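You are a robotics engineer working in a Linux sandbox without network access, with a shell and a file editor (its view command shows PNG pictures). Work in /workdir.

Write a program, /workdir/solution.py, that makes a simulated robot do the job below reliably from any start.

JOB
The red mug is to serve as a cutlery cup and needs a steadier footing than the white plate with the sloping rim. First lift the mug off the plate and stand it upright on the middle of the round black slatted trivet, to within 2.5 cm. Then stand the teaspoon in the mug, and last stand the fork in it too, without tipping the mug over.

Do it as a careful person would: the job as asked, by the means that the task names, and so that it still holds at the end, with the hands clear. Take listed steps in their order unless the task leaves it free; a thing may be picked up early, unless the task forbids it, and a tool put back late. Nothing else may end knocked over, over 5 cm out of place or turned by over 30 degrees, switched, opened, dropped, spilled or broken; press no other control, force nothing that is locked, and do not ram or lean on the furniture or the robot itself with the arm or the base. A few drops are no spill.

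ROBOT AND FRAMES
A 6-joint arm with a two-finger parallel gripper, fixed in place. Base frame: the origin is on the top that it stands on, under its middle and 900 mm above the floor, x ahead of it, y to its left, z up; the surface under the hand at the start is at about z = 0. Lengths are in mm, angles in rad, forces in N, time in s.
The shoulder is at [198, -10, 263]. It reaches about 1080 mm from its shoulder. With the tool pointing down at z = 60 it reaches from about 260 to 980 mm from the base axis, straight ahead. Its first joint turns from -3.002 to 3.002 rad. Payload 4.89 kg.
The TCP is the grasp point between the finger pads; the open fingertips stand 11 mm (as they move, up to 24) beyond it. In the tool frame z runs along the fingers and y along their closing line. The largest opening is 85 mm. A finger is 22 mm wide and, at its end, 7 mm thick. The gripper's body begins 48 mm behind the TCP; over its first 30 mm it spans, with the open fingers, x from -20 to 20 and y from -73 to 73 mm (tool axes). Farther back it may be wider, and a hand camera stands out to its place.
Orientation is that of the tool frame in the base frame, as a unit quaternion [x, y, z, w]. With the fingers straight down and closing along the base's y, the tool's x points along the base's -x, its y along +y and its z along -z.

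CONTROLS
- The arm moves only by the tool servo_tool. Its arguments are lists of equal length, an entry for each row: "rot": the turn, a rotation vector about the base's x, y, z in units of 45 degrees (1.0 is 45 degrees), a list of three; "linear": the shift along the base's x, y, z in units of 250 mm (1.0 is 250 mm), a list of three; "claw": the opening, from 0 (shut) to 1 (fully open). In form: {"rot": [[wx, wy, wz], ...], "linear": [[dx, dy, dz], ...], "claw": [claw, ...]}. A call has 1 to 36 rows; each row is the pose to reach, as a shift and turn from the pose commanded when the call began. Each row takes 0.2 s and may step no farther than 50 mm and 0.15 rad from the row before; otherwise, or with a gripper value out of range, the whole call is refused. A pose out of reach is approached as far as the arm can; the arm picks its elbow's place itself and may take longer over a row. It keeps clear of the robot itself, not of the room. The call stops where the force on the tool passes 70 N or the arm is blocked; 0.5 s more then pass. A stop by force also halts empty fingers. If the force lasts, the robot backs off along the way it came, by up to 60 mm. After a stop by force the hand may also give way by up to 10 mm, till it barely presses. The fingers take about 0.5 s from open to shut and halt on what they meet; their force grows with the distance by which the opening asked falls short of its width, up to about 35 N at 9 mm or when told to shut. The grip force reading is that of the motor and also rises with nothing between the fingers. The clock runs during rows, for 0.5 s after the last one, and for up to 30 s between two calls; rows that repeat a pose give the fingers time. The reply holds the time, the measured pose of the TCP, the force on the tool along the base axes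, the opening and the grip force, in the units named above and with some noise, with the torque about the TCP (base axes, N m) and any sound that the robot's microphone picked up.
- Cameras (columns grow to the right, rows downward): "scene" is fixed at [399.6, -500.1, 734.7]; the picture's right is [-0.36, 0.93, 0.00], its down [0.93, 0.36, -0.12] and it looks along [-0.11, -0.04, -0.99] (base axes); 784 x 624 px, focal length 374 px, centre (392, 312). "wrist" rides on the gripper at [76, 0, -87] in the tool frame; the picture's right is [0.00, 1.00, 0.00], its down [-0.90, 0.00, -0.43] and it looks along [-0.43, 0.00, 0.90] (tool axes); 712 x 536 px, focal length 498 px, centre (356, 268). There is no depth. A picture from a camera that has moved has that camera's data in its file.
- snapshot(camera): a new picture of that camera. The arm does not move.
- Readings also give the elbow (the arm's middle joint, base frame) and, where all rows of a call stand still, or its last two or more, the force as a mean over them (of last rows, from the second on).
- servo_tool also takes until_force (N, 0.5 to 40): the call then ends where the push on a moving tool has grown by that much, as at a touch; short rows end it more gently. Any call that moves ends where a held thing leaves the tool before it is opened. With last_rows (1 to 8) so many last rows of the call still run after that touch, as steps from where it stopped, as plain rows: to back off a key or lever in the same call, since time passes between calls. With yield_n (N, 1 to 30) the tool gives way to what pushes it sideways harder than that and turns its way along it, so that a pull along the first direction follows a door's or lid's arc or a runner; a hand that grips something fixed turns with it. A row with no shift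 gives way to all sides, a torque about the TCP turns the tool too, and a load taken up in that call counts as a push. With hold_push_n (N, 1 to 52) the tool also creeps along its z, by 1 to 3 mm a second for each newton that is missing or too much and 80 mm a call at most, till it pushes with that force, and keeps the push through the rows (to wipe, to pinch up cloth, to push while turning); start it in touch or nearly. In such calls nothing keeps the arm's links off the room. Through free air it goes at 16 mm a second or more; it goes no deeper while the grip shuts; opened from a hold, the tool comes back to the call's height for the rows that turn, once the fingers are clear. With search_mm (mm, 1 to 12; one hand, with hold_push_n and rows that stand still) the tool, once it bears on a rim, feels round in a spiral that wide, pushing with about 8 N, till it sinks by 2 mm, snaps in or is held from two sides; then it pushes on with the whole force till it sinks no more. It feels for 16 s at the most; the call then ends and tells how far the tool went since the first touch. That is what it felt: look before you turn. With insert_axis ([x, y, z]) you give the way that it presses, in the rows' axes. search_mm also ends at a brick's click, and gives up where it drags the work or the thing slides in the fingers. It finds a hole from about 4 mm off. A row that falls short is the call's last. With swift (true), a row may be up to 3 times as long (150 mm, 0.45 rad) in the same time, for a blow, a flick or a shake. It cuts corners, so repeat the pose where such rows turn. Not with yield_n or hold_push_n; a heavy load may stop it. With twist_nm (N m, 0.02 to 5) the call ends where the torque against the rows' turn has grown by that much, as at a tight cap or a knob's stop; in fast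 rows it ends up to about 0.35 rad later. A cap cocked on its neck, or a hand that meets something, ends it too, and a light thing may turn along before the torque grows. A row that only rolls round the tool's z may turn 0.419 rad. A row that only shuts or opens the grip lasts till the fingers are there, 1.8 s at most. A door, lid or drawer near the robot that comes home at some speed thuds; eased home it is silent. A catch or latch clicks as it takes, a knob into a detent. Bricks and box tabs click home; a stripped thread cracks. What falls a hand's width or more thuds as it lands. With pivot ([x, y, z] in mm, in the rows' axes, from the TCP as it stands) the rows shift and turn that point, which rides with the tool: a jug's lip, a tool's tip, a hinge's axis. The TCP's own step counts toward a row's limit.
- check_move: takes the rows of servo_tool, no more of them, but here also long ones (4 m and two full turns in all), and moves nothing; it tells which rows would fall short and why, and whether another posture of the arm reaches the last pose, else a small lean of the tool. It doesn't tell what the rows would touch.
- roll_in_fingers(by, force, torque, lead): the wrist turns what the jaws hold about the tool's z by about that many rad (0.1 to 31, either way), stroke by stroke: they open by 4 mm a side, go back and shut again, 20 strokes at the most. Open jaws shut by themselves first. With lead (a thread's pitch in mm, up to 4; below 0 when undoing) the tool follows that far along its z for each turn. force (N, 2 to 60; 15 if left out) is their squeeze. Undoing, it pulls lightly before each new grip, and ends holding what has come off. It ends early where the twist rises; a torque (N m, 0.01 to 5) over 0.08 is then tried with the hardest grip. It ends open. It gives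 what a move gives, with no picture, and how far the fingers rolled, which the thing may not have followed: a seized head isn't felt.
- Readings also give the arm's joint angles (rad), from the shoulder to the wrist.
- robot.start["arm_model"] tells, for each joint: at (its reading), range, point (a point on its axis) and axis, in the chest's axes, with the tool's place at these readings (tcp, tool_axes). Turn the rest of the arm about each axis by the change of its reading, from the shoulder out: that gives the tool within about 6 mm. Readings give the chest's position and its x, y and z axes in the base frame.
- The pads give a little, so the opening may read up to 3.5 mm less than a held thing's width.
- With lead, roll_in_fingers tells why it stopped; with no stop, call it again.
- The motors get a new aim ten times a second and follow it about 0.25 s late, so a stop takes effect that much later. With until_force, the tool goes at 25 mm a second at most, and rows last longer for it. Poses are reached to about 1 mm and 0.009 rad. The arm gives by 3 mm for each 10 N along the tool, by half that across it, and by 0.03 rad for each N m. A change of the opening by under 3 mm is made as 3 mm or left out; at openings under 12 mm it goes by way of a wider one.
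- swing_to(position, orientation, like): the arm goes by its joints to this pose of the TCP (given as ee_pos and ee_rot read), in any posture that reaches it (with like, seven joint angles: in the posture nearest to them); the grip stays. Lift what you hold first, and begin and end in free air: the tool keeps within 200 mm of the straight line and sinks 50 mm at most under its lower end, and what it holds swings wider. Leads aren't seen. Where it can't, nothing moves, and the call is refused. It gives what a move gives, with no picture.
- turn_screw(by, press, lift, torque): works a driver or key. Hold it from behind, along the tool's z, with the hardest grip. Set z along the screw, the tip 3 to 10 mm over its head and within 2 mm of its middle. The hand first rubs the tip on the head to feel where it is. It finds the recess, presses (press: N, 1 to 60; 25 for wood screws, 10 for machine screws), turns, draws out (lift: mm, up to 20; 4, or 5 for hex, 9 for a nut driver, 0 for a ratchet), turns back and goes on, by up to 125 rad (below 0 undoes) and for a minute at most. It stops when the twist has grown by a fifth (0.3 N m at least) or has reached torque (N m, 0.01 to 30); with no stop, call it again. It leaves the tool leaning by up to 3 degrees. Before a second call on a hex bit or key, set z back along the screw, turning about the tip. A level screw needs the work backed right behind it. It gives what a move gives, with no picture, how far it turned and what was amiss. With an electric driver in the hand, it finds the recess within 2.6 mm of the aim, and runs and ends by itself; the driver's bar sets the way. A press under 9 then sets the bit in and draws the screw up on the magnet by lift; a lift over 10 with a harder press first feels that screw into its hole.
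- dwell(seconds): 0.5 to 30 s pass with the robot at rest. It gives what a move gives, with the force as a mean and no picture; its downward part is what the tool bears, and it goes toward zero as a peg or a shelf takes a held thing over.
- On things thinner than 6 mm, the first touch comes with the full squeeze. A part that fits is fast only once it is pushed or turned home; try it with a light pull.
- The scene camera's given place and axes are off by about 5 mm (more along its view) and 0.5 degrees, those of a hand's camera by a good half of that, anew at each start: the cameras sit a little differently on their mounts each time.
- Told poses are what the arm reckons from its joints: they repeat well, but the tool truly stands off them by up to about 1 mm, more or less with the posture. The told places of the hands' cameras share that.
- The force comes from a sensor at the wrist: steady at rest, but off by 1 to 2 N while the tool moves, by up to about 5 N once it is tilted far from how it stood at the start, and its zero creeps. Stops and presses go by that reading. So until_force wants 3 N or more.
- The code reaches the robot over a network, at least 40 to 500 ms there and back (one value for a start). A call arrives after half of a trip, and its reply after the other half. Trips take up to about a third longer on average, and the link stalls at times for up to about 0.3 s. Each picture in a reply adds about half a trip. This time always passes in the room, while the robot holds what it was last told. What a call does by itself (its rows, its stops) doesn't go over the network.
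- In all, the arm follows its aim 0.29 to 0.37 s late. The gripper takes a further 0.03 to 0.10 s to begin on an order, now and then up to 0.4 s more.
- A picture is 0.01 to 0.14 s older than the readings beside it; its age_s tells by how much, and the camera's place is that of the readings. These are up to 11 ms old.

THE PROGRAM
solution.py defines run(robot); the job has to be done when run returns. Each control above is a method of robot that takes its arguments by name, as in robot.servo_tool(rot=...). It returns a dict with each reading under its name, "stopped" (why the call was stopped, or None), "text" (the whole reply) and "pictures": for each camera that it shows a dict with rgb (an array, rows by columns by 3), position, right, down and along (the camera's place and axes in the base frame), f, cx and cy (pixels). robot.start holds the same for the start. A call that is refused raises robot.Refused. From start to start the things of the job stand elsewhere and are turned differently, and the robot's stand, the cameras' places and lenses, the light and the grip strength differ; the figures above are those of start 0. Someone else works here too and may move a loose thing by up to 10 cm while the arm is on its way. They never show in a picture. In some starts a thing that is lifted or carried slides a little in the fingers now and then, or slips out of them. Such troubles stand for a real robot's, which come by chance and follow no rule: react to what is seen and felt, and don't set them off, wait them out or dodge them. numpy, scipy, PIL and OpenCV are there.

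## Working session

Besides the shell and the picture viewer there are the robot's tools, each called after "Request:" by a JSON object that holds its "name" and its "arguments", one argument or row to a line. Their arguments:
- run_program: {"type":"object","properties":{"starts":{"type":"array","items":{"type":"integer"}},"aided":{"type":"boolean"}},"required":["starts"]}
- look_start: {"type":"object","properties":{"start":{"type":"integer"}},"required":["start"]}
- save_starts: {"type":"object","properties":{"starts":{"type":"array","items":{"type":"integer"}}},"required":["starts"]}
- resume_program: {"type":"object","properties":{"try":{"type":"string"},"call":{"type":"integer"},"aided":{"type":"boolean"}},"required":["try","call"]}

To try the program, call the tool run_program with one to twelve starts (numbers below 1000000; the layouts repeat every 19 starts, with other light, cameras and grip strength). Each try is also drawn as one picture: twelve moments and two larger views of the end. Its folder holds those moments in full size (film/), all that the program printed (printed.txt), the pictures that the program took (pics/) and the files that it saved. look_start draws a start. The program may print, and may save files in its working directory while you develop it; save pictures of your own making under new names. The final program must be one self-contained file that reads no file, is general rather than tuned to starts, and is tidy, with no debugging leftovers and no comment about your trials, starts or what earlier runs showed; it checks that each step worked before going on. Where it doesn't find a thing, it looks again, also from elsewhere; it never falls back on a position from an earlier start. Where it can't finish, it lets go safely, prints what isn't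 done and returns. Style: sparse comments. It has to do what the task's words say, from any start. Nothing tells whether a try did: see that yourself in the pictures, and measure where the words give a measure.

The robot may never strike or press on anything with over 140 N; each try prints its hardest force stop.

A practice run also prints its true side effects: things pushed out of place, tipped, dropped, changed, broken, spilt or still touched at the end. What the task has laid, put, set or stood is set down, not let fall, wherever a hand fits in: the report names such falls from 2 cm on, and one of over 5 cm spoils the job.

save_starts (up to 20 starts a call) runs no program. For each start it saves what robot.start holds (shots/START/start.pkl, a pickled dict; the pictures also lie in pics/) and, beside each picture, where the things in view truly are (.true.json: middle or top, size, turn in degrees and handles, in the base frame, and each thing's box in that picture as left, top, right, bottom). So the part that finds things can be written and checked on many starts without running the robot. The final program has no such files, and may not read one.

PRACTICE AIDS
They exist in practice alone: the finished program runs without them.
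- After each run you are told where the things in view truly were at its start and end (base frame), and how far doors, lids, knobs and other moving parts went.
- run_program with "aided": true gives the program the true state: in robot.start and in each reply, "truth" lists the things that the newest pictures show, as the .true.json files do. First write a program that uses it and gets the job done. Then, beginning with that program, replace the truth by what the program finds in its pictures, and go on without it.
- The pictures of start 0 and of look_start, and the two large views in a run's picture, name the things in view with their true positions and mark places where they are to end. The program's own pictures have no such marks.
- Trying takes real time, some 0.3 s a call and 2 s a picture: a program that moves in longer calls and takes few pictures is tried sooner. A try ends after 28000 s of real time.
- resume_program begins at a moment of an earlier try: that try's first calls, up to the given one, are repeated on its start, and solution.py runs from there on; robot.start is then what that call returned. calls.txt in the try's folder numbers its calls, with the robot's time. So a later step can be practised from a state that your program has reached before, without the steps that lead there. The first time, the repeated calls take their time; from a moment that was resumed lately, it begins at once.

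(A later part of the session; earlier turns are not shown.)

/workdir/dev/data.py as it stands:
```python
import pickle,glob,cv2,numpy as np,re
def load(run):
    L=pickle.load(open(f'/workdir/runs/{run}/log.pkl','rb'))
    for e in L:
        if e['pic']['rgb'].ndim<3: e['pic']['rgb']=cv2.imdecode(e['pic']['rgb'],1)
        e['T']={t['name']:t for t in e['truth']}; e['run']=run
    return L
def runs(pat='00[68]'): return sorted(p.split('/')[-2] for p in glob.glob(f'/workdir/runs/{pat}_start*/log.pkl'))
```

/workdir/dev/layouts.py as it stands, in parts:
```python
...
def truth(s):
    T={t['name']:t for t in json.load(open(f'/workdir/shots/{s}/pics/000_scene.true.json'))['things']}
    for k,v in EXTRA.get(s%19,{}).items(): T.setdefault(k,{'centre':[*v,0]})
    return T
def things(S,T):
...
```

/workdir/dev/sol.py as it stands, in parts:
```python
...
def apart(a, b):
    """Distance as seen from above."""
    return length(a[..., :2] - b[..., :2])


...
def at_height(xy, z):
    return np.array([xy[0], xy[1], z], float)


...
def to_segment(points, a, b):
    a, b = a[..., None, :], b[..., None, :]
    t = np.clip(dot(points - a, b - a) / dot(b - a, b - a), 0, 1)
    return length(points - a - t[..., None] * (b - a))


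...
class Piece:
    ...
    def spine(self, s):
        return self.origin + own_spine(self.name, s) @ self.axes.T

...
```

```bash
cd /workdir/dev && cat src/20_model.py src/22_arm.py
```

```text
# ---------------------------------------------------------------- arm and room

def fingertip(opening):
    """How far the fingertips stand beyond the TCP."""
    return np.interp(opening, [0, 15, 34, 51, 68, 85], [23.8, 23.8, 22.8, 20.4, 16.4, 10.7])


def hand_balls(opening):
    """Balls (x, y, z, radius) in the tool frame: those of the fingers, and of the rest."""
    tip, half = fingertip(opening), opening / 2
    share = opening / FULL_OPENING
    fingers, body = [], [(83, 0, -98, 21), (55, 0, -115, 12), (0, 0, -70, 24)]
    for side, x in itertools.product((-1, 1), (-1, 1)):
        fingers += [(7 * x, side * (half + 4), tip - back, 4.5) for back in (4.5, 15, 26)]
        body += [(6 * x, side * (half + 7), tip - 42, 9),
                 (8 * x, side * (half + 24), tip - 50, 11),
                 (8 * x, side * (56 + 7 * share), -68 - 24 * share, 11),
                 (-40, side * 10, -99 + 10 * x, 17)]
    body += [(0, 0, z, 41) for z in (-112, -150, -195, -242, -270)]
    return np.array(fingers, float), np.array(body, float)


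def posture(p, R):
    """The arm's link points for tool poses, with the elbow up and the wrist unflipped."""
    z = R[..., 2]
    w3 = p - TOOL_LINK * z
    reach = np.maximum(apart(w3, SHOULDER), WRIST_OFFSET + 1)
    pan = bearing(w3 - SHOULDER) - np.arcsin(WRIST_OFFSET / reach)
    out, left = heading(pan), heading(pan + np.pi / 2)
    link = unit(np.cross(z, left))
    w2 = w3 - WRIST_LINK * link
    w1 = w2 - WRIST_OFFSET * left
    span = length(w1 - SHOULDER)
    bend = (UPPER_ARM ** 2 + span ** 2 - FOREARM ** 2) / (2 * UPPER_ARM * span)
    rise = np.arctan2((w1 - SHOULDER)[..., 2], dot(w1 - SHOULDER, out))
    rise = (rise + np.arccos(np.clip(bend, -1, 1)))[..., None]
    elbow = SHOULDER + UPPER_ARM * (out * np.cos(rise) + UP * np.sin(rise))
    roll = np.arctan2(dot(R[..., 1], link), -dot(R[..., 0], link))
    return dict(w1=w1, w2=w2, elbow=elbow, left=left, link=link, span=span, roll=roll,
                aslant=np.abs(dot(z, left)))


def with_roll(p, z, roll):
    """Tool orientations with the given z axis and reading of the last joint."""
    link = posture(p, frame(z, heading(0.3)))["link"]
    return frame(z, -link * np.cos(roll)[..., None] - np.cross(z, link) * np.sin(roll)[..., None])


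def to_pedestal(points):
    outside = np.abs(points - PEDESTAL.mean(0)) - np.ptp(PEDESTAL, axis=0) / 2
    return beyond(*np.moveaxis(outside, -1, 0))


def surface(name, thing, off):
    """The height of a round thing at a distance from its middle."""
    return np.interp(off, *PLATE_SECTION) if name == "plate" else thing.top[2]


class Room:
    """What is known to stand on the counter, and how far the counter and the room are known to reach."""

    def __init__(self, start, camera):
        self.things = {}
        self.on_counter = np.vstack([grid(*PEDESTAL.T).T, start])
        self.in_air = np.vstack([camera, start + circle(70, 12)])

    def counter(self):
        """Points whose hull lies on the counter."""
        points = [self.on_counter]
        for thing in self.things.values():
            points.append(thing.top + circle(thing.radius, 24) if isinstance(thing, Round) else thing.ends())
        return np.vstack(points)

    def ahead(self, points):
        """How far points lie from the arm's base towards the stretch of counter where the work is."""
        tops = [thing.top for thing in self.things.values() if isinstance(thing, Round)]
        return (points - SHOULDER) @ unit((np.mean(tops + [self.on_counter[-1]], 0) - SHOULDER) * [1, 1, 0])

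    def includes(self, points, margin):
        return (outside_hull(self.counter(), points) < margin) & (self.ahead(points) > 60)

    def overhang(self, points, radii):
        # Walls are flat, so whatever lies between places in the room is in the room too.
        return (outside_hull(np.vstack([self.counter(), self.in_air]), points) + radii).max(-1)

    def ground(self, points, margin=0.0, on=("plate", "trivet")):
        height = np.zeros(points.shape[:-1])
        for name in on:
            if name in self.things:
                thing = self.things[name]
                off = apart(points, thing.top)
                height = np.where(off < thing.radius + margin, surface(name, thing, off), height)
        return height

    def is_under_plate(self, piece):
        points = piece.balls()[:, :3]
        return bool((self.ground(points, 3, ("plate",)) - points[:, 2]).max() > 8)

    def gap(self, points, radii, skip=()):
        """Least distance from balls to the things on the counter and to the pedestal."""
        gap = to_pedestal(points)
        for name, thing in self.things.items():
            if name in skip:
                continue
            if isinstance(thing, Piece):
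                stations = thing.spine(np.linspace(-1, 1, 7) * thing.half_length)
                widths = thing.half_width(np.linspace(-5 / 6, 5 / 6, 6) * thing.half_length)
                for a, b, width in zip(stations, stations[1:], widths):
                    gap = np.minimum(gap, to_segment(points, a, b) - width)
                continue
            off = apart(points, thing.top)
            above = points[..., 2] - surface(name, thing, off)
            if thing.handle is None:
                gap = np.minimum(gap, beyond(off - thing.radius, above))
            else:
                ear = thing.top + heading(thing.handle) * (MUG_HANDLE - 18)
                gap = np.minimum(gap, beyond(np.abs(off - MUG_R + MUG_WALL / 2) - MUG_WALL / 2, above))
                gap = np.minimum(gap, beyond(apart(points, ear) - 18, above + 6))
        return (gap - radii).min(-1)

    def assess(self, p, R, opening, load=None, skip=()):
        """Margins of tool poses: to the arm itself, of the fingers, body and load, to the walls."""
        fingers, body = hand_balls(opening)
        arm = posture(p, R)
        w1, left = arm["w1"], arm["left"]
        hand = place(body[:, :3], p, R)
        links = np.stack([arm["w2"], arm["w2"] - 25 * arm["link"], arm["w2"] + 25 * left,
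                          w1, w1 - 20 * left, w1 + 60 * left,
                          *(w1 + t * (arm["elbow"] - w1) for t in (0.2, 0.4, 0.6))], -2)
        points = np.concatenate([hand, links], -2)
        radii = np.r_[body[:, 3], np.full(links.shape[-2], 43.0)]
        shoulder = SHOULDER + UPPER_OFFSET * left
        outer = slice(len(body) + 3)
        own = np.min([
            (to_segment(points, shoulder, arm["elbow"] + UPPER_OFFSET * left) - radii)[..., outer].min(-1) - 78,
            (to_segment(points, SHOULDER, shoulder + 20 * left) - radii)[..., outer].min(-1) - 84,
            (to_segment(hand, w1, arm["elbow"]) - body[:, 3]).min(-1) - 60,
            (to_segment(points, at_height(SHOULDER, 0), SHOULDER) - radii).min(-1) - 98,
            (apart(points, MAST) - radii).min(-1) - 41,
            (to_pedestal(points) - radii).min(-1) - 5,
            arm["span"] - 152, 800 - arm["span"],
            150 * (ROLL_LIMIT - np.abs(arm["roll"])), 300 * (0.92 - arm["aslant"])], 0)
        tips = place(fingers[:, :3], p, R)
        margins = dict(own=own, roll=arm["roll"], fingers=self.gap(tips, fingers[:, 3], skip),
                       body=np.minimum(self.gap(points, radii, skip), (points[..., 2] - radii).min(-1)),
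                       overhang=self.overhang(points, radii), load=np.full(own.shape, 99.0),
                       low=(tips[..., 2] - fingers[:, 3]).min(-1))
        if load is not None:
            held = place(load[:, :3], p, R)
            margins["load"] = self.gap(held, load[:, 3], skip)
            margins["low"] = np.minimum(margins["low"], (held[..., 2] - load[:, 3]).min(-1))
            margins["overhang"] = np.maximum(margins["overhang"], self.overhang(held, load[:, 3]))
        return margins


def lack(margin, wanted):
    return np.maximum(wanted - margin, 0)


def hazard(m, fingers=8, body=18, load=6):
    """A cost that is zero where all margins are ample and steep where they run out."""
    cost = 2 * RULED_OUT * (m["own"] < 0) + lack(m["own"], 0) + 0.05 * lack(m["own"], 30)
    for key, wanted in (("fingers", fingers), ("body", body), ("load", load)):
        cost = cost + 6 * (lack(m[key], wanted) / wanted) ** 2 + RULED_OUT * (m[key] < 0)
    return cost + 0.06 * np.maximum(m["overhang"] + 12, 0)


def ranked(cost, R, count):
    """Indices of cheap options, the cheapest first and each turned away from those before it."""
    order = np.where(cost < RULED_OUT, cost, np.inf)
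    for _ in range(count):
        i = np.argmin(order)
        if np.isinf(order[i]):
            return
        yield i
        order += 3 * np.exp(-(turn_between(R, R[i]) / 0.25) ** 2)
        order[i] = np.inf


def line(p0, R0, p1, R1, step=10.0):
    turn = Rotation.from_matrix(R1 @ R0.T).as_rotvec()
    n = int(max(length(p1 - p0) / step, length(turn) / 0.05)) + 1
    t = np.linspace(0, 1, n + 1)[1:, None]
    return p0 + t * (p1 - p0), Rotation.from_rotvec(t * turn).as_matrix() @ R0


def outward(p):
    return unit((p - SHOULDER) * [1, 1, 0])


def sweep(p0, R0, p1, R1, bulge):
    """A path on which the last joint turns evenly, bowed away from the arm's base by bulge."""
    rolls = posture(np.array([p0, p1]), np.array([R0, R1]))["roll"]
    n = int(max(length(p1 - p0) / 20, abs(rolls[1] - rolls[0]) / 0.1, length(R1[:, 2] - R0[:, 2]) / 0.07)) + 2
    t = np.linspace(0, 1, n + 1)[1:, None]
    p = p0 + t * (p1 - p0)
    p = p + outward(p) * bulge * np.sin(np.pi * t)
    z = unit(R0[:, 2] + t * (R1[:, 2] - R0[:, 2]))
    return p, with_roll(p, z, rolls[0] + t[:, 0] * (rolls[1] - rolls[0]))


def join(*paths):
    return tuple(np.concatenate(part) for part in zip(*paths))


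class Arm:
    def __init__(self, robot, room):
        self.robot, self.room = robot, room
        self.state = robot.start
        self.opening = FULL_OPENING
        self.load = None

    @property
    def p(self):
        return np.array(self.state["ee_pos"], float)

    @property
    def R(self):
        return Rotation.from_quat(self.state["ee_rot"]).as_matrix()

    @property
    def width(self):
        return float(self.state["gripper_width"])

    def snapshot(self, camera):
        return self.robot.snapshot(camera=camera)["pictures"][camera]

    def rows(self, p, R):
        turns = Rotation.from_matrix(R @ self.R.T).as_rotvec()
        for before, turn in zip(turns, turns[1:]):
            if length(turn - before) > np.pi:
                turn -= 2 * np.pi * unit(turn)
        return dict(rot=(turns / (np.pi / 4)).tolist(), linear=((p - self.p) / 250).tolist(),
                    claw=[self.opening / FULL_OPENING] * len(p))

    def can_follow(self, path):
        keep = np.unique(np.linspace(0, len(path[0]) - 1, 36).round().astype(int))
        return "fall short" not in self.robot.check_move(**self.rows(path[0][keep], path[1][keep]))["text"]

    def follow(self, path, speed, **options):
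        """Go along a path at up to speed mm a row; returns whether a touch ended it."""
        p, R = join((self.p[None], self.R[None]), path)
        turns = Rotation.from_matrix(R[1:] @ np.swapaxes(R[:-1], 1, 2)).as_rotvec()
        steps = np.maximum(length(np.diff(p, axis=0)) / speed, length(turns) / max(speed / 320, 0.02))
        clock = np.r_[0, np.cumsum(steps + 1e-6)]
        n = int(np.ceil(clock[-1])) + (0 if options else 2)
        eased = np.minimum(1, 0.4 * np.minimum(np.arange(1, n + 1), np.arange(n, 0, -1)))
        paces = np.ones(n) if options else eased
        index = np.interp(np.cumsum(paces) / paces.sum() * clock[-1], clock, np.arange(len(p)))
        i = np.minimum(index.astype(int), len(turns) - 1)
        share = (index - i)[:, None]
        p, R = p[i] + share * (p[i + 1] - p[i]), Rotation.from_rotvec(share * turns[i]).as_matrix() @ R[i]
        for part in np.array_split(np.arange(n), (n + 25) // 26):
            self.state = self.robot.servo_tool(**self.rows(p[part], R[part]), **options)
            stopped = self.state["stopped"]
            if stopped and options and "as was asked" in stopped:
                return True
            if stopped or length(self.p - p[part[-1]]) > 12:
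                raise Setback((stopped or "the arm fell short").split(";")[0])
        return False

    def shift(self, offset, speed=15.0):
        self.follow(line(self.p, self.R, self.p + offset, self.R), speed)

    def feel(self, p, R, speed=5.0):
        """Go straight to a pose, but stop at a touch; returns whether there was one."""
        return self.follow(line(self.p, self.R, p, R), speed, until_force=3.5)

    def grip(self, opening):
        self.opening = opening
        self.state = self.robot.servo_tool(rot=[[0, 0, 0]] * 2, linear=[[0, 0, 0]] * 2,
                                           claw=[opening / FULL_OPENING] * 2)

    def routes(self, p1, R1):
        """Paths from here to a pose that keep clear of what is known, the best first."""
        p0, R0 = self.p, self.R
        assess = partial(self.room.assess, opening=max(self.opening, self.width), load=self.load)
        ends = assess(np.array([p0, p1]), np.array([R0, R1]))
        inside = {key: min(0, ends[key][0] - 2) for key in ("own", "fingers", "body", "load")}
        wanted = {key: np.clip(ends[key].min(), 3, 22) for key in ("fingers", "body", "load")}
        levels = [0] + [z for z in (90, 140, 190, 240, 300) if z > min(p0[2], p1[2])]
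        found = []
        for level, bulge, away in itertools.product(levels, (0, 50, 110), (0, 70)):
            a, b = (at_height(p, max(p[2], level)) + outward(p) * away * (apart(p, SHOULDER) < 420) for p in (p0, p1))
            path = join(line(p0, R0, a, R0, 20), sweep(a, R0, b, R1, bulge), line(b, R1, p1, R1, 20))
            m = assess(*path)
            m.update({key: m[key] - depth for key, depth in inside.items()})
            cost = hazard(m, **wanted).max() + lack(m["low"], min(ends["low"].min() - 1, 25)).max()
            cost += RULED_OUT * (np.abs(np.diff(m["roll"])).max() > 1)
            if self.load is not None:
                held = path[0] + path[1] @ self.load[:, :3].mean(0)
                cost += 0.03 * lack(-outside_hull(self.room.counter(), held), 0.5 * held[:, 2]).max()
            found.append((cost + 0.002 * length(np.diff(path[0], axis=0)).sum(), path))
        found = {round(cost, 3): path for cost, path in found if cost < RULED_OUT}
        return [found[cost] for cost in sorted(found)]

    def take_first(self, paths, onward=None):
        """Follow the first path that the arm can, and from whose end it can go straight on; returns whether it went."""
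        for path in paths:
            p, R = path[0][-1], path[1][-1]
            if self.can_follow(path if onward is None else join(path, line(p, R, onward, R))):
                self.follow(path, 35.0 if self.load is None else 26.0)
                return True
        return False

    def travel(self, p, R, onward=None):
        routes = self.routes(p, R)
        return self.take_first(routes[:2] + routes[3::5], onward)
```

```bash
cd /workdir/dev && cat src/25_sight.py src/26_find.py
```

```text
# ---------------------------------------------------------------- pictures

def blurred(image, sigma):
    return cv2.GaussianBlur(image, (0, 0), sigma) if sigma > 0.3 else image


def brightness(rgb):
    return np.log(rgb.mean(-1) + 20)


def redness(rgb):
    return (rgb[..., 0] - rgb[..., 1]) / (rgb[..., 0] + rgb[..., 1] + 10)


def edge_field(rgb):
    """The doubled angle of each pixel's edge as a vector; soft edges such as shadows count little."""
    fine, coarse = (np.dstack([cv2.Scharr(blurred(brightness(rgb), sigma), cv2.CV_32F, dx, 1 - dx, scale=1 / 32)
                               for dx in (1, 0)]) for sigma in (0.8, 2.5))
    slope = length(fine)
    normal = fine / (slope[..., None] + 1e-9)
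    sharp = np.maximum(slope - np.abs(dot(coarse, normal)) - 1.5 * np.median(slope), 0)
    return -doubled(normal) * (sharp / (sharp + 0.01))[..., None]


def doubled(direction):
    x, y = direction[..., 0], direction[..., 1]
    return np.stack([x * x - y * y, 2 * x * y], -1)


def climb(score, guess, steps, rounds=3):
    """Maximise a batch-wise score on ever finer grids round the guess; returns place and score."""
    offsets = grid(*[(0, -1, 1, -2, 2)] * len(steps)).T * steps
    for _ in range(rounds):
        for _ in range(3):
            values = score(guess + offsets)
            best = np.argmax(values)
            guess = guess + offsets[best]
            if best == 0:
                break
        offsets = offsets / 2.5
    return guess, float(values[best])


def peaks(scores, count, spacing):
    """Row and column of the highest entries that lie at least spacing apart."""
    scores = scores.astype(np.float32)
    for _ in range(count):
        row, column = np.unravel_index(np.argmax(scores), scores.shape)
        if scores[row, column] <= 0:
            return
        yield row, column
        cv2.circle(scores, (int(column), int(row)), spacing, 0, -1)


def best_of(fits):
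    return max(fits, key=lambda fit: fit[1], default=(None, 0.0))


def mean_seen(values, seen, least=0.5):
    """The mean over what shows, marked down where less than a given share does."""
    return (values * seen).sum(-1) / np.maximum(seen.sum(-1), least * seen.shape[-1])


def spread(chart, offsets, weights, step):
    """For each cell of a chart, the weighted sum of its values at these offsets."""
    cells = np.round(offsets[:, :2] / step).astype(int)
    size = np.abs(cells).max()
    kernel = np.zeros((2 * size + 1, 2 * size + 1), np.float32)
    np.add.at(kernel, (cells[:, 1] + size, cells[:, 0] + size), weights)
    return cv2.filter2D(chart, -1, kernel, borderType=cv2.BORDER_CONSTANT)


class View:
    """A picture with its camera.

    Clear is zero where something known is in the way. With a mouth (the mug's top), what lies deeper shows only
    through that.
    """

    def __init__(self, picture):
        self.rgb = picture["rgb"].astype(np.float32)
        self.eye = np.array(picture["position"], float)
        self.axes = np.array([picture[key] for key in ("right", "down", "along")], float)
        self.focal, self.centre = picture["f"], np.array([picture["cx"], picture["cy"]]) - 0.5
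        self.clear = np.zeros(self.rgb.shape[:2], np.float32)
        self.clear[3:-3, 3:-3] = 1
        self.mouth = None
        self.edges = {}

    def soft_edges(self, sigma):
        """The blurred edge field and its strength."""
        if sigma not in self.edges:
            field = blurred(self.soft_edges(0)[0], sigma) if sigma else edge_field(self.rgb)
            self.edges[sigma] = field, length(field)
        return self.edges[sigma]

    def pixels(self, points):
        local = (points - self.eye) @ self.axes.T
        return self.centre + self.focal * local[..., :2] / np.maximum(local[..., 2:], 1)

    def on_level(self, pixel, z):
        ray = self.axes[2] + ((np.asarray(pixel) - self.centre) / self.focal) @ self.axes[:2]
        return self.eye + ray * (z - self.eye[2]) / min(ray[2], -0.05)

    def scale(self, point):
        """Pixels to the mm at a point."""
        return self.focal / max((point - self.eye) @ self.axes[2], 60)

    def without(self, blocks):
        """The view with convex bodies masked, each given by its corners."""
        view = copy.copy(self)
        view.clear = self.clear.copy()
        for corners in blocks:
            ahead = corners[(corners - self.eye) @ self.axes[2] > 10]
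            if len(ahead) > 2:
                cv2.fillConvexPoly(view.clear, cv2.convexHull(self.pixels(ahead).astype(np.int32)), 0)
        return view

    def sample(self, image, points):
        pixels = self.pixels(points).astype(np.float32)
        values = cv2.remap(image, pixels.reshape(-1, pixels.shape[-2], 2), None, cv2.INTER_LINEAR)
        return values.reshape(pixels.shape[:-1] + image.shape[2:])

    def shows(self, points):
        clear = self.sample(self.clear, points)
        if self.mouth is None:
            return clear
        share = (self.eye[2] - self.mouth[2]) / (self.eye[2] - points[..., 2])
        crossing = self.eye + share[..., None] * (points - self.eye)
        return clear * ((share > 1) | (apart(crossing, self.mouth) < MUG_R - MUG_WALL))

    def contrast(self, image, high, low, full, least=0.5):
        """How surely (up to 1) an image is higher at some points than at their partners."""
        steps = self.sample(image, high) - self.sample(image, low)
        return mean_seen(np.tanh(steps / full), self.shows(high) * self.shows(low), least)

    def alignment(self, edges, starts, ends, least=0.5):
        """How well (up to 1) an edge field follows these strokes."""
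        middles = (starts + ends) / 2
        along = doubled(unit(self.pixels(ends) - self.pixels(starts)))
        return mean_seen(dot(self.sample(edges, middles), along), self.shows(middles), least)

    def chart(self, near, reach, step):
        """The picture laid flat on the level of a point, round it: places, colours and clear parts."""
        x, y = np.meshgrid(*[np.arange(-reach, reach, step)] * 2)
        points = near + np.dstack([x, y, 0 * x])
        clear = self.shows(points) > 0.99
        window = (ndimage.find_objects(clear.astype(int)) or [np.s_[:, :]])[0]
        rgb = blurred(self.rgb, 0.4 * step * self.scale(near))
        return points[window], self.sample(rgb, points[window]), clear[window].astype(np.float32)

    def patches(self, mask, z, least, most):
        """Middles, on a level, of a mask's patches of that many square mm, and whether each shows whole."""
        mask = cv2.morphologyEx((mask * self.clear).astype(np.uint8), cv2.MORPH_CLOSE, np.ones((5, 5)))
        _, labels, stats, _ = cv2.connectedComponentsWithStats(mask)
        for label in 1 + np.argsort(-stats[1:, 4]):
            left, top, width, height, area = stats[label]
            middle = self.on_level([left + width / 2, top + height / 2], z)
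            if least < area / self.scale(middle) ** 2 < most and apart(middle, SHOULDER) < 1100:
                yield middle, self.clear[ndimage.binary_dilation(labels == label, iterations=2)].all()


def finger_blocks(p, R, opening):
    tip, half = fingertip(opening), opening / 2
    pad = grid((-14, 13), (half - 1.5, half + 10), (tip + 2, tip - 40)).T
    finger = grid((-11, 11), (half + 5, half + 19), (tip - 8, tip - 42)).T
    links = np.vstack([grid((-22, 22), (half + 1, half + 38), [tip - 35]).T, grid((-22, 22), (10, 80), [-62]).T])
    return [place(block * [1, side, 1], p, R) for block in (pad, finger, links) for side in (-1, 1)]


def arm_blocks(p, R):
    arm = posture(p, R)
    aside = UPPER_OFFSET * arm["left"]
    links = [(at_height(SHOULDER, 0), SHOULDER, 85), (SHOULDER, SHOULDER + 1.2 * aside, 80),
             (SHOULDER + aside, arm["elbow"] + aside, 75), (arm["elbow"] + aside, arm["elbow"], 75),
             (arm["elbow"], arm["w1"], 55), (arm["w1"] - 30 * arm["left"], arm["w2"] + 30 * arm["left"], 58),
             (arm["w2"] - 30 * arm["link"], p - TOOL_LINK * R[:, 2], 58),
             (p - (TOOL_LINK + 30) * R[:, 2], p - 110 * R[:, 2], 55),
             (at_height(MAST, 60), at_height(MAST, 900), 45)]
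    ball = unit(grid(*[(-1, 0, 1)] * 3).T)
    hand = grid((-24, 24), (-78, 78), (-110, 25)).T, grid((-55, 108), (-28, 28), (-130, -75)).T
    return [np.vstack([a + r * ball, b + r * ball]) for a, b, r in links] + [place(block, p, R) for block in hand]


def mug_blocks(mug):
    body = np.vstack([mug.top + circle(MUG_R + 3, 24) - depth * UP for depth in (-2, MUG_H)])
    ear = grid((MUG_R, MUG_HANDLE + 3), (-12, 12), (-8, -80)).T
    return [body, place(ear, mug.top, frame(UP, heading(mug.handle)))]


def camera_offset(pictures, p, R):
    """How far the hand camera sits off its told place (tool axes), by the outline of the open pads.

    The pads stand still in all pictures, so they stand out in the mean; p and R belong to the first picture.
    """
    tip, half = fingertip(FULL_OPENING) - 0.5, FULL_OPENING / 2
    strokes = [((9.5, half + 1.5, tip), (9.5, half + 6.5, tip), (0.5, 0, 0.5)),
               ((7, half, tip), (-9, half, tip), (0, -0.5, 0.2)),
               ((-12, half, tip - 4), (-12, half, tip - 22), (-0.3, -0.4, 0))]
    edge = np.vstack([np.linspace(a, b, 10) for a, b, _ in strokes])
    outside = np.repeat([away for _, _, away in strokes], 10, axis=0)
    view = View(pictures[0])
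    light = blurred(brightness(np.mean([picture["rgb"] for picture in pictures], 0, np.float32)), 1.0)

    def score(offsets):
        pads = [[place((edge + way * outside) * [1, side, 1] - offsets[:, None], p, R) for way in (1, -1)]
                for side in (1, -1)]
        return np.sqrt(np.prod([np.maximum(view.contrast(light, *pad, 0.8), 0) for pad in pads], 0))

    trials = grid(*[np.arange(-7, 7.1, 0.7)] * 3).T
    return climb(score, trials[np.argmax(score(trials))], [0.3] * 3)


# ---------------------------------------------------------------- finding things; fits are (thing, score)

def spot_mug(view):
    rgb = blurred(view.rgb, 0.7)
    red = (redness(rgb) > 0.4) & (rgb[..., 0] > 50)
    return [at_height(middle, MUG_H + 10) for middle, _ in view.patches(red, 65, 120, 20000)]


def fit_mug(view, top):
    """Fit the line between the mug's white rim and its red wall."""
    red, scale = np.clip(redness(view.rgb), 0.05, 0.5), view.scale(top)
    for band, step in ((3.0, 1.5), (max(0.6, 1 / scale), 0.4)):
        image = blurred(red, 0.35 * band * scale)
        ways = frame(top - view.eye, heading(0.0)).T * [[1], [1], [length(top - view.eye) / 75]]

        def score(shifts):
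            tops = (top + shifts @ ways)[:, None]
            return view.contrast(image, tops + circle(MUG_GLAZE + band), tops + circle(MUG_GLAZE - band), 0.12, 0.25)

        shift, quality = climb(score, np.zeros(3), [step] * 3)
        top = top + shift @ ways
    return Round(top, MUG_R, handle_bearing(view, top)), quality


def fit_held_mug(view, top, closing):
    """The top of the mug between the fingers, where it may have slid along the pads, by its near rim and its sides."""
    shifts = grid(np.arange(-12, 12.1, 0.75), np.arange(-2, 2.1), np.arange(-46, 3.1, 0.75)).T
    tops = (top + shifts @ frame(UP, np.cross(closing, UP)).T)[:, None]
    red = blurred(np.clip(redness(view.rgb), 0.05, 0.5), 2.0)
    facing = bearing(view.eye - tops)
    near = heading(facing + np.linspace(-1.1, 1.1, 20))
    rim = view.contrast(red, tops + (MUG_GLAZE + 0.8) * near, tops + (MUG_GLAZE - 0.8) * near, 0.12)
    sides = heading(facing + np.arccos(MUG_R / apart(view.eye, tops).clip(MUG_R)) * np.repeat([1, -1], 8))
    axis = tops - np.tile(np.linspace(10, 60, 8), 2)[:, None] * UP
    wall = view.contrast(red, axis + (MUG_R - 1.5) * sides, axis + (MUG_R + 1.5) * sides, 0.3, 0.3)
    scores = 0.6 * rim + 0.4 * wall - 0.002 * length(shifts)
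    return tops[np.argmax(scores), 0], scores.max()


def handle_bearing(view, top):
    ways = all_round(2)
    out, side = heading(ways)[:, None], heading(ways + np.pi / 2)[:, None]
    arch = top + out * np.array([50, 57, 63, 68, 71])[:, None] - UP * np.array([15, 17, 21, 28, 38])[:, None]
    red = np.clip(redness(view.rgb), 0.25, 0.45)
    score = sum(view.contrast(red, arch + 3 * sign * side, arch + 12 * sign * side, 0.2, 1) for sign in (1, -1))
    return ways[np.argmax(ndimage.gaussian_filter1d(score, 1.5, mode="wrap"))]


def find_mug(view, near, reach=160):
    step = 1.5
    points, rgb, clear = view.chart(near, reach, step)
    red = cv2.dilate(np.clip(redness(rgb), 0.1, 0.35) - 0.1, np.ones((3, 3))) * clear
    rings = np.vstack([circle(MUG_R + beside, 120) for beside in (1, -1, -7, -12)])
    scores = spread(red, rings, np.repeat([1, 1, -1, -1], 120), step)
    return best_of(fit_mug(view, points[cell]) for cell in peaks(scores, 3, 8))


def find_trivet(view, near, reach=160):
    """The trivet shows as a black ring with light all round it."""
    step, near = 3.0, at_height(near, TRIVET_H - 3)
    points, rgb, clear = view.chart(near, reach, step)
    black = np.clip(3 - rgb.mean(-1) / np.percentile(view.rgb.mean(-1), 85) / 0.15, 0, 1) * clear
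    rings = np.vstack([circle(TRIVET_R + beside, 180) for beside in (-4, 12)])
    scores = spread(black, rings, np.repeat([1, -1], 180), step)

    def fit(guess):
        light = blurred(brightness(view.rgb), 1.2 * view.scale(guess))

        def score(places):
            tops = np.c_[places, np.full(len(places), near[2])][:, None]
            return view.contrast(light, tops + circle(TRIVET_R + 4), tops + circle(TRIVET_R - 3), 0.5, 0.45)

        xy, quality = climb(score, guess[:2], (2, 2), 2)
        return Round(at_height(xy, TRIVET_H), TRIVET_R), quality

    return best_of(fit(points[cell]) for cell in peaks(scores, 3, 8))


def towards_edge(view, trivet):
    """The direction in which the floor shows right beside the trivet, or zero if the counter runs all round it."""
    ways = circle(1, 120)
    ring = at_height(trivet.top, 0) + (TRIVET_R + 15) * ways
    rgb = view.sample(blurred(view.rgb, 1.5), ring)
    lit = (view.shows(ring) > 0.99) & (rgb.mean(-1) > 45)
    floor = lit & (redness(rgb) - np.median(redness(rgb)) > 0.08)
    return unit(ways[floor].sum(0)) if floor.sum() > 4 else np.zeros(3)


def find_plate(view, near):
    edges, _ = view.soft_edges(1.2 * view.scale(at_height(near, PLATE_H)))
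    rim = circle(PLATE_R, 90)

    def score(places):
        tops = np.c_[places, np.full(len(places), PLATE_H)][:, None]
        return view.alignment(edges, tops + rim, tops + np.roll(rim, 1, 0))

    trials = near[:2] + grid(*[np.arange(-60, 61, 2)] * 2).T
    xy, quality = climb(score, trials[np.argmax(score(trials))], (0.7, 0.7), 1)
    return Round(at_height(xy, PLATE_H), PLATE_R), quality


def find_egg_cups(view):
    red, green, blue = np.moveaxis(blurred(view.rgb, 0.7), -1, 0)
    mask = (blue > 1.15 * red + 2) & (blue > 1.05 * green)
    return [Round(at_height(middle, EGG_CUP_H), EGG_CUP_R + 8)
            for middle, whole in view.patches(mask, EGG_CUP_H / 2, 250, 5000) if whole]


@cache
def outline(name):
    """In a piece's frame: strokes (starts, ends) along its handle's and its head's edges, and blank points round it."""
    side = PROFILES[name]
    half = side[-1, 0]
    if name == "fork":
        tine = own_spine(name, [54, 70, 80, 90, half]) + [0, 3.4, 0]
        lines = [np.vstack([side[0] * [1, 0, 1], side]), tine]
    else:
        hollow = np.array([(28.5, 0, 1), (30, 5, 1), (35, 8.5, 1), (45, 10.5, 1), (55, 9, 1), (66, 4, 1)])
        lines = [np.vstack([side[0] * [1, 0, 1], side, side[-1] * [1, 0, 1]]), hollow]
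    for i, corners in enumerate(lines):
        run = np.r_[0, np.cumsum(length(np.diff(corners, axis=0)))]
        lines[i] = np.stack([np.interp(np.linspace(0, run[-1], int(run[-1] / 3)), run, part) for part in corners.T], -1)
    lines += [points * [1, -1, 1] for points in lines]
    starts, ends = np.vstack([points[:-1] for points in lines]), np.vstack([points[1:] for points in lines])
    head = starts[:, 0] > HEAD_START
    s = np.linspace(-half, half, 20)
    beside = [own_spine(name, s) + np.outer(np.interp(s, *side[:, :2].T) + gap, [0, sign, 0])
              for gap in (5, 14) for sign in (1, -1)]
    in_line = [own_spine(name, sign * (half + np.arange(6, 30, 4))) + [0, y, 0] for sign in (1, -1) for y in (-4, 0, 4)]
    return (starts[~head], ends[~head]), (starts[head], ends[head]), np.vstack(beside + in_line)


def fit_piece(views, name, pose, guess, steps, tidiness=0.8):
    """Fit a piece's outline in some views at once; pose turns columns of parameters into origins and axes."""
    *parts, blank = outline(name)

    def rate(trials, blur):
        origins, axes = pose(*trials.T)
        strokes, around = [[place(ends, origins, axes) for ends in part] for part in parts], place(blank, origins, axes)
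        total = 0
        for view in views:
            edges, busy = view.soft_edges(round(blur * view.scale(middle), 1))
            handle, head = (np.maximum(view.alignment(edges, *part, 0.4), 0.01) for part in strokes)
            total += np.sqrt(handle * head) - tidiness * mean_seen(view.sample(busy, around), view.shows(around))
        return total / len(views)

    middle = pose(*np.array([guess]).T)[0][0]
    for blur, stride, rounds in ((1.2, 1.5, 1), (0.5, 0.5, 2)):
        guess, quality = climb(partial(rate, blur=blur), guess, stride * np.array(steps), rounds)
    origins, axes = pose(*guess[:, None])
    return Piece(name, origins[0], axes[0]), quality


def fit_lying(views, name, ground, middle, yaw, rests):
    def pose(rest, x, y, yaw, lean):
        return lying(name, ground, x, y, yaw, rest + 0.4 * np.tanh(lean))

    fits = [fit_piece(views, name, partial(pose, rest), np.r_[middle[:2], yaw, 0], (1, 1, 0.016, 0.18))
            for rest in rests]
    return max(fits, key=lambda fit: fit[1] + 0.02 * fit[0].axes[2, 2])


def spot_piece(view, name, near, reach, count):
    """Likely places and bearings of a lying piece, from matching its outline all over a chart."""
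    step = 2.0
    points, rgb, clear = view.chart(at_height(near, 8), reach, step / 2)
    edges = edge_field(rgb) * cv2.erode(clear, np.ones((5, 5)))[..., None]
    edges, points = blurred(edges, 1.8)[::2, ::2], points[::2, ::2]
    layers = [np.ascontiguousarray(layer) for layer in (edges[..., 0], edges[..., 1], length(edges))]
    *parts, blank = outline(name)
    starts, ends = (np.vstack(points) for points in zip(*parts))
    weights = np.concatenate([np.full(len(part[0]), 0.5 / len(part[0])) for part in parts])
    best, yaws = np.zeros((2, *edges.shape[:2]))
    for yaw in all_round(4):
        R = rolled(UP, yaw)
        middles, along = (starts + ends) @ R.T / 2, doubled(unit((ends - starts) @ R[:2].T))
        scores = (spread(layers[0], middles, along[:, 0] * weights, step)
                  + spread(layers[1], middles, along[:, 1] * weights, step)
                  - spread(layers[2], blank @ R.T, 0.8 / len(blank), step))
        yaws[scores > best] = yaw
        best = np.maximum(best, scores)
    return [(points[cell], yaws[cell]) for cell in peaks(best, count, 10)]


def find_standing(view, name, mug, ends=(1, -1)):
    """A piece that stands in the mug, with one of the given ends down."""
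    def pose(end, rest, rim_way, askew, reach, lean):
        return standing(name, end, mug, rim_way, rim_way + np.pi + askew, reach, rest + 0.8 * np.tanh(lean))

    view = copy.copy(view)
    view.mouth = mug.top
    edges = view.soft_edges(round(1.2 * view.scale(mug.top), 1))[0]
    trials = grid(all_round(3), np.radians(np.arange(-60, 61, 10)), (18, 24, 30), [0]).T
    seeds = []
    for way in itertools.product(ends, (0, np.pi)):
        origins, axes = pose(*way, *trials.T)
        rough = np.minimum(*(view.alignment(edges, place(starts, origins, axes), place(stops, origins, axes), 0.4)
                             for starts, stops in outline(name)[:2]))
        for sector in np.array_split(np.arange(len(trials)), 20):
            best = sector[np.argmax(rough[sector])]
            seeds.append((rough[best], partial(pose, *way), trials[best]))
    seeds.sort(key=lambda seed: -seed[0])
    return best_of(fit_piece([view], name, *seed[1:], (0.02, 0.05, 1.5, 0.12), tidiness=0.2) for seed in seeds[:6])
```

```bash
cd /workdir/dev && cat src/95_trace.py ed.py lg.sh chk.py mugonly.py; ls /workdir /workdir/dev
```

```text
# ================================================================ dev tracing
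_run = run


def run(robot):
    import pickle, builtins, time, traceback, sys
    global print
    f = open("log.txt", "w")
    np.set_printoptions(precision=1, suppress=True, linewidth=200)
    log, st = [], dict(clock=0.0, truth={}, state=robot.start)

    def say(*a):
        builtins.print("%5.0f" % st["clock"], *a, file=f, flush=True)

    def both(*a):
        say("##", *a); builtins.print(*a)
        if sys.exc_info()[0] and not issubclass(sys.exc_info()[0], Setback): say("BUG", traceback.format_exc()); builtins.print("BUG")
    print = both

    class Proxy:
        start, Refused = robot.start, robot.Refused
        def __getattr__(self, name):
            def call(**k):
                try:
                    r = getattr(robot, name)(**k)
                except robot.Refused as e:
                    say("REFUSED", name, e); raise
                st["clock"] = r.get("clock", st["clock"])
                if name == "check_move":
                    if "fall short" in r["text"]: say("  check:", r["text"][r["text"].find("("):][:110].replace("\n", " "))
                    return r
                if name != "snapshot":
                    st["state"] = r
                    heard = [l for l in r["text"].split("\n") if "heard" in l]
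                    if r["stopped"] or heard: say("  STOP", (r["stopped"] or "")[:60], heard, "at", np.array(r["ee_pos"]), "w", r["gripper_width"], "F", r["force"])
                q = st["state"]
                if name == "snapshot":
                    cam = k["camera"]; pic = dict(r["pictures"][cam]); pic["rgb"] = cv2.imencode(".png", pic["rgb"])[1]
                    fr = sys._getframe(); names = []
                    while fr:
                        names.append(fr.f_code.co_name); fr = fr.f_back
                    tag = "/".join(n for n in names[::-1] if n in Job.__dict__ and n not in ("look", "inspect"))
                    log.append(dict(tag=tag, cam=cam, pic=pic, truth=r.get("truth", []), p=np.array(q["ee_pos"]), R=Rotation.from_quat(q["ee_rot"]).as_matrix(), width=q["gripper_width"]))
                    st["truth"] = {t["name"]: t for t in r.get("truth", [])}
                    say("pic", len(log) - 1, cam, tag, np.array(q["ee_pos"]).round())
                return r
            return call

    def err(name, th):
        t = st["truth"].get(name)
        if th is None: return "none"
        if t is None: return "at %s" % middle(th).round()
        c = np.array(t["centre"])
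        if name == "mug": return "err %s tilt %s" % (th.top - at_height(c - 18.5 * heading(np.radians(t["yaw"])), t["foot_top_z"][1]), t["tilt"])
        if name == "trivet": return "err %s" % (th.top - c)[:2]
        return "err %s face %.1f tilt %s" % ((th.origin + 2 * th.axes[:, 2] - c) @ th.axes, th.axes[2, 2], t["tilt"])

    def wrap_fn(owner, name, show):
        orig = owner[name] if isinstance(owner, dict) else getattr(owner, name)
        def w(*a, **k):
            r = orig(*a, **k)
            text = show(r, *a, **k)
            if text: say("   ", name, text)
            return r
        if isinstance(owner, dict): owner[name] = w
        else: setattr(owner, name, w)
    G = globals()
    caller = lambda: sys._getframe(3).f_code.co_name
    wrap_fn(G, "camera_offset", lambda r, P, *a: len(P) in (1, 4) and "%s %.2f" % r)
    wrap_fn(G, "find_mug", lambda r, *a: "%.2f %s" % (r[1], err("mug", r[0])))
    wrap_fn(G, "fit_mug", lambda r, *a: caller() != "<genexpr>" and "%.2f %s" % (r[1], err("mug", r[0])))
    wrap_fn(G, "fit_held_mug", lambda r, *a: "%.2f %s sag %.0f at %s" % (r[1], err("mug", Round(r[0], 1)), a[1][2] - r[0][2], np.round(a[1] - MUG_GRIP * UP)))
    def _init(self, text):
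        Exception.__init__(self, text); say("  raise", text[:80], np.array(st["state"]["ee_pos"]))
    Setback.__init__ = _init
    wrap_fn(G, "find_trivet", lambda r, *a: "%.2f %s" % (r[1], err("trivet", r[0])))
    wrap_fn(G, "find_plate", lambda r, *a: "%.2f" % r[1])
    wrap_fn(G, "find_standing", lambda r, v, n, *a: "%s %.2f %s" % (n, r[1], err(n, r[0])))
    wrap_fn(Job, "find", lambda r, s, n, v: n in PROFILES and "%s %.2f %s" % (n, r[1], err(n, r[0])))
    wrap_fn(Job, "examine", lambda r, s, n, *a: n in PROFILES and "%s %.2f %s" % (n, r[1], err(n, r[0])))
    wrap_fn(Job, "look", lambda r, s, *a: s.held in PROFILES and "IN HAND " + err(s.held, s.grasp.piece.carried_to(s.arm.p, s.arm.R)) + " tiltpred %.0f" % np.degrees(np.arccos((s.arm.R @ s.grasp.piece.axes)[2, 2])))
    wrap_fn(Job, "refit", lambda r, s, n: "%s %.2f %s moved %.1f" % (n, r[1], err(n, r[0]), apart(r[0].ends(), s.things[n].ends()).max()))
    wrap_fn(Job, "approach", lambda h, s, pc: "end %d s %d tilt %.0f roll %.0f side %d open %.0f bite %.1f cost %.1f" % (
        h.end, h.station, np.degrees(np.arcsin(h.R[:, 2] @ pc.axes[:, 0] * h.end)), np.degrees(np.arcsin(h.R[:, 2] @ np.cross(UP, pc.axes[:, 0]))), np.sign(-h.R[:, 0] @ pc.axes[:, 0] * h.end), h.opening, h.bite, h.cost))
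    wrap_fn(Job, "close_on", lambda r, s, n, g, *a: "%s w %.1f off %s tau %.0f" % (n, s.arm.width, s.arm.p - g.p, np.degrees(np.arccos(min(1, -g.R[2, 2])))))
    wrap_fn(Job, "let_go", lambda r, s, o: "at %s tau %.0f" % (s.arm.p, np.degrees(np.arccos(min(1, -s.arm.R[2, 2])))))
    wrap_fn(Arm, "take_first", lambda r, s, *a: s.load is not None and "%s to %s" % (r, s.p.round()))
    wrap_fn(Arm, "travel", lambda r, s, p, *a: not r and "NO WAY to %s" % p.round())
    try:
        _run(Proxy())
    except Exception:
        both(traceback.format_exc())
    finally:
        import resource; say("end cpu %.0f rss %.0f" % (time.process_time(), resource.getrusage(0).ru_maxrss / 1024))
        pickle.dump(log, open("log.pkl", "wb"))
def sub(p,a,b,n=1):
    p='/workdir/dev/src/'+p
    s=open(p).read(); assert a in s,(p,a); open(p,'w').write(s.replace(a,b) if n==0 else s.replace(a,b,n))
def between(p,a,b,new):
    p='/workdir/dev/src/'+p
    s=open(p).read(); i=s.index(a); j=s.index(b,i) if b else len(s); open(p,'w').write(s[:i]+new+s[j:])
#!/bin/bash
for d in /workdir/runs/$1; do echo "== $(basename $d)"; grep -E "${2:-.}" $d/log.txt | grep -v "${4:- pic }" | cut -c1-${3:-170} | sed 's/stand_piece\///; s/move_mug\///; s/  */ /g'; done
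import sys,glob,os,re
from data import *
import numpy as np
for d in sorted(glob.glob('../runs/'+sys.argv[1])):
    run=os.path.basename(d)
    try: L=load(run)
    except Exception: print(run,'no log'); continue
    T={t['name']:t for t in L[-1]['truth']}
    txt=open(d+'/log.txt').read()
    try: print(run,'off %.0f'%np.hypot(*(np.array(T['clean mug']['top'])-T['trivet']['centre'])[:2]),'tilt',T['mug']['tilt'],'feet',T['teaspoon']['foot_top_z'][0],T['fork']['foot_top_z'][0],'stand',re.findall(r'find_standing \w+ (\S+)',txt),'pics',len(L),txt.split('end ')[-1].strip())
    except KeyError as e: print(run,'missing',e)


Job.stand_piece = lambda self, name: self.stood.append(name)
PATIENCE = 7
/workdir:
dev
pics
runs
shots
solution.py
start0

/workdir/dev:
a.png
b.png
b.sh
b0.sh
base0.py
build.sh
c.png
cal2.pkl
chk.py
data.py
drop.py
dropmug.py
e1.py
ed.py
ev.py
geo.py
layouts.py
lg.sh
mont.py
mugonly.py
o1.txt
o2.txt
pick.py
pick2.py
seq.py
short.sh
sol.py
src
src_v1
t1.py
t10.pkl
t10.py
t11.py
t12.py
t13.pkl
t13.py
t14.py
t15.py
t16.pkl
t16.py
t17.py
t2.py
t20.py
t21.py
t22.py
t23.py
t24.py
t25.py
t3.py
t30.py
t31.py
t32.py
t33.py
t34.py
t35.py
t36.py
t4.py
t5.py
t6.py
t7.py
t8.py
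t9.py
tab.py
```

```bash
cd /workdir/dev && cat layouts.py | head -40; cat data.py; ls ../shots | head -50; cat ../shots/0/pics/*scene.true.json | head -80
```

```text
import json,pickle,numpy as np
EXTRA={2:{'egg cup':(220,-200)},5:{'dinner plate':(675,-200),'egg cup':(455,-320)},10:{'egg cup':(300,-350)},11:{'dinner plate':(720,-80),'egg cup':(500,-200)},15:{'egg cup':(346,-350)},16:{'dinner plate':(300,-405),'egg cup':(60,-335)},18:{}}
def truth(s):
    T={t['name']:t for t in json.load(open(f'/workdir/shots/{s}/pics/000_scene.true.json'))['things']}
    for k,v in EXTRA.get(s%19,{}).items(): T.setdefault(k,{'centre':[*v,0]})
    return T
def things(S,T):
    m=T['mug']; y=np.radians(m['yaw']); o={}
    o['mug']=S.Round(S.at_height(np.array(m['centre'])-18.5*S.heading(y),m['foot_top_z'][1]),39,y)
    o['trivet']=S.Round(S.at_height(T['trivet']['centre'],18),90)
    if 'dinner plate' in T:o['plate']=S.Round(S.at_height(T['dinner plate']['centre'],25),134)
    if 'egg cup' in T:o['egg cup']=S.Round(S.at_height(T['egg cup']['centre'],62),25)
    for n in ('teaspoon','fork'):
        if n in T:o[n]=S.Piece(n,S.at_height(T[n]['centre'],0),S.frame(S.UP,S.heading(np.radians(T[n]['yaw']))))
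    return o
import pickle,glob,cv2,numpy as np,re
def load(run):
    L=pickle.load(open(f'/workdir/runs/{run}/log.pkl','rb'))
    for e in L:
        if e['pic']['rgb'].ndim<3: e['pic']['rgb']=cv2.imdecode(e['pic']['rgb'],1)
        e['T']={t['name']:t for t in e['truth']}; e['run']=run
    return L
def runs(pat='00[68]'): return sorted(p.split('/')[-2] for p in glob.glob(f'/workdir/runs/{pat}_start*/log.pkl'))
0
1
10
11
12
13
14
15
16
17
18
2
3
4
5
6
7
8
9
{"time_s": 0.0, "things": [{"name": "mug", "centre": [318.0, -557.0, 54.0], "size": [116.0, 78.0, 95.0], "yaw": 135.0, "tilt": 0, "foot_top_z": [6.0, 101.0], "handles": [[280.0, -519.0, 62.0]], "box": [350, 275, 412, 324]}, {"name": "trivet", "centre": [484.0, -392.0, 9.0], "size": [180.0, 180.0, 18.0], "yaw": 135.0, "tilt": 0, "foot_top_z": [0.0, 18.0], "box": [386, 365, 481, 462]}, {"name": "teaspoon", "centre": [158.0, -284.0, 7.0], "size": [140.0, 29.0, 14.0], "yaw": -157.0, "tilt": 0, "foot_top_z": [0.0, 14.0], "handles": [[176.0, -277.0, 7.0]], "box": [531, 241, 546, 310]}, {"name": "clean mug", "top": [330.0, -569.0, 13.0], "size": [51.0, 51.0], "yaw": 135.0}, {"name": "fork", "centre": [248.0, -317.0, 11.0], "size": [195.0, 25.0, 22.0], "yaw": 52.0, "tilt": 0, "foot_top_z": [0.0, 22.0], "handles": [[231.0, -339.0, 7.0]], "box": [481, 270, 544, 356]}, {"name": "egg cup", "centre": [60.0, -506.0, 31.0], "size": [50.0, 50.0, 62.0], "yaw": 135.0, "tilt": 0, "foot_top_z": [0.0, 62.0], "box": [441, 169, 469, 205]}, {"name": "dinner plate", "centre": [301.0, -576.0, 13.0], "size": [270.0, 266.0, 25.0], "yaw": 135.0, "tilt": 0, "foot_top_z": [0.0, 25.0], "box": [308, 221, 447, 358]}]}
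```

```bash
cd /workdir/dev && cat > t37.py <<'E'
import sol as S, numpy as np
from layouts import *
for s in range(19):
    o=things(S,truth(s))
    z=lambda p:S.at_height(p,0)
    m,t=z(o['mug'].top),z(o['trivet'].top)
    out=[s,'carry %.0f'%S.apart(m,t)]
    if 'egg cup' in o: out.append('egg-path %.0f'%S.to_segment(z(o['egg cup'].top)[None],m,t)[0])
    for n in('teaspoon','fork'):
        if n in o: out.append('%s %.0f'%(n,S.to_segment(o[n].spine(np.linspace(-1,1,9)*o[n].half_length)*[1,1,0],m,t).min()))
    print(*out)
E
python t37.py
```

```text
0 carry 235 egg-path 279 teaspoon 287 fork 223
1 carry 285 egg-path 290 teaspoon 174 fork 289
2 carry 316 egg-path 245 teaspoon 249 fork 195
3 carry 316 egg-path 271 teaspoon 270 fork 237
4 carry 255 egg-path 244 teaspoon 197 fork 237
5 carry 300 egg-path 211 teaspoon 284 fork 240
6 carry 267 egg-path 251 teaspoon 152 fork 261
7 carry 213 egg-path 276 teaspoon 170 fork 180
8 carry 260 egg-path 249 teaspoon 236 fork 255
9 carry 324 egg-path 229 teaspoon 181 fork 180
10 carry 309 egg-path 236 teaspoon 164 fork 214
11 carry 271 egg-path 236 teaspoon 312 fork 233
12 carry 376 egg-path 217 teaspoon 294 fork 178
13 carry 339 egg-path 223 teaspoon 215 fork 262
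14 carry 324 egg-path 248 teaspoon 273 fork 284
15 carry 321 egg-path 239 teaspoon 172 fork 174
16 carry 318 egg-path 249 teaspoon 267 fork 190
17 carry 279 egg-path 240 teaspoon 218 fork 317
18 carry 280 egg-path 279 teaspoon 215 fork 228
```

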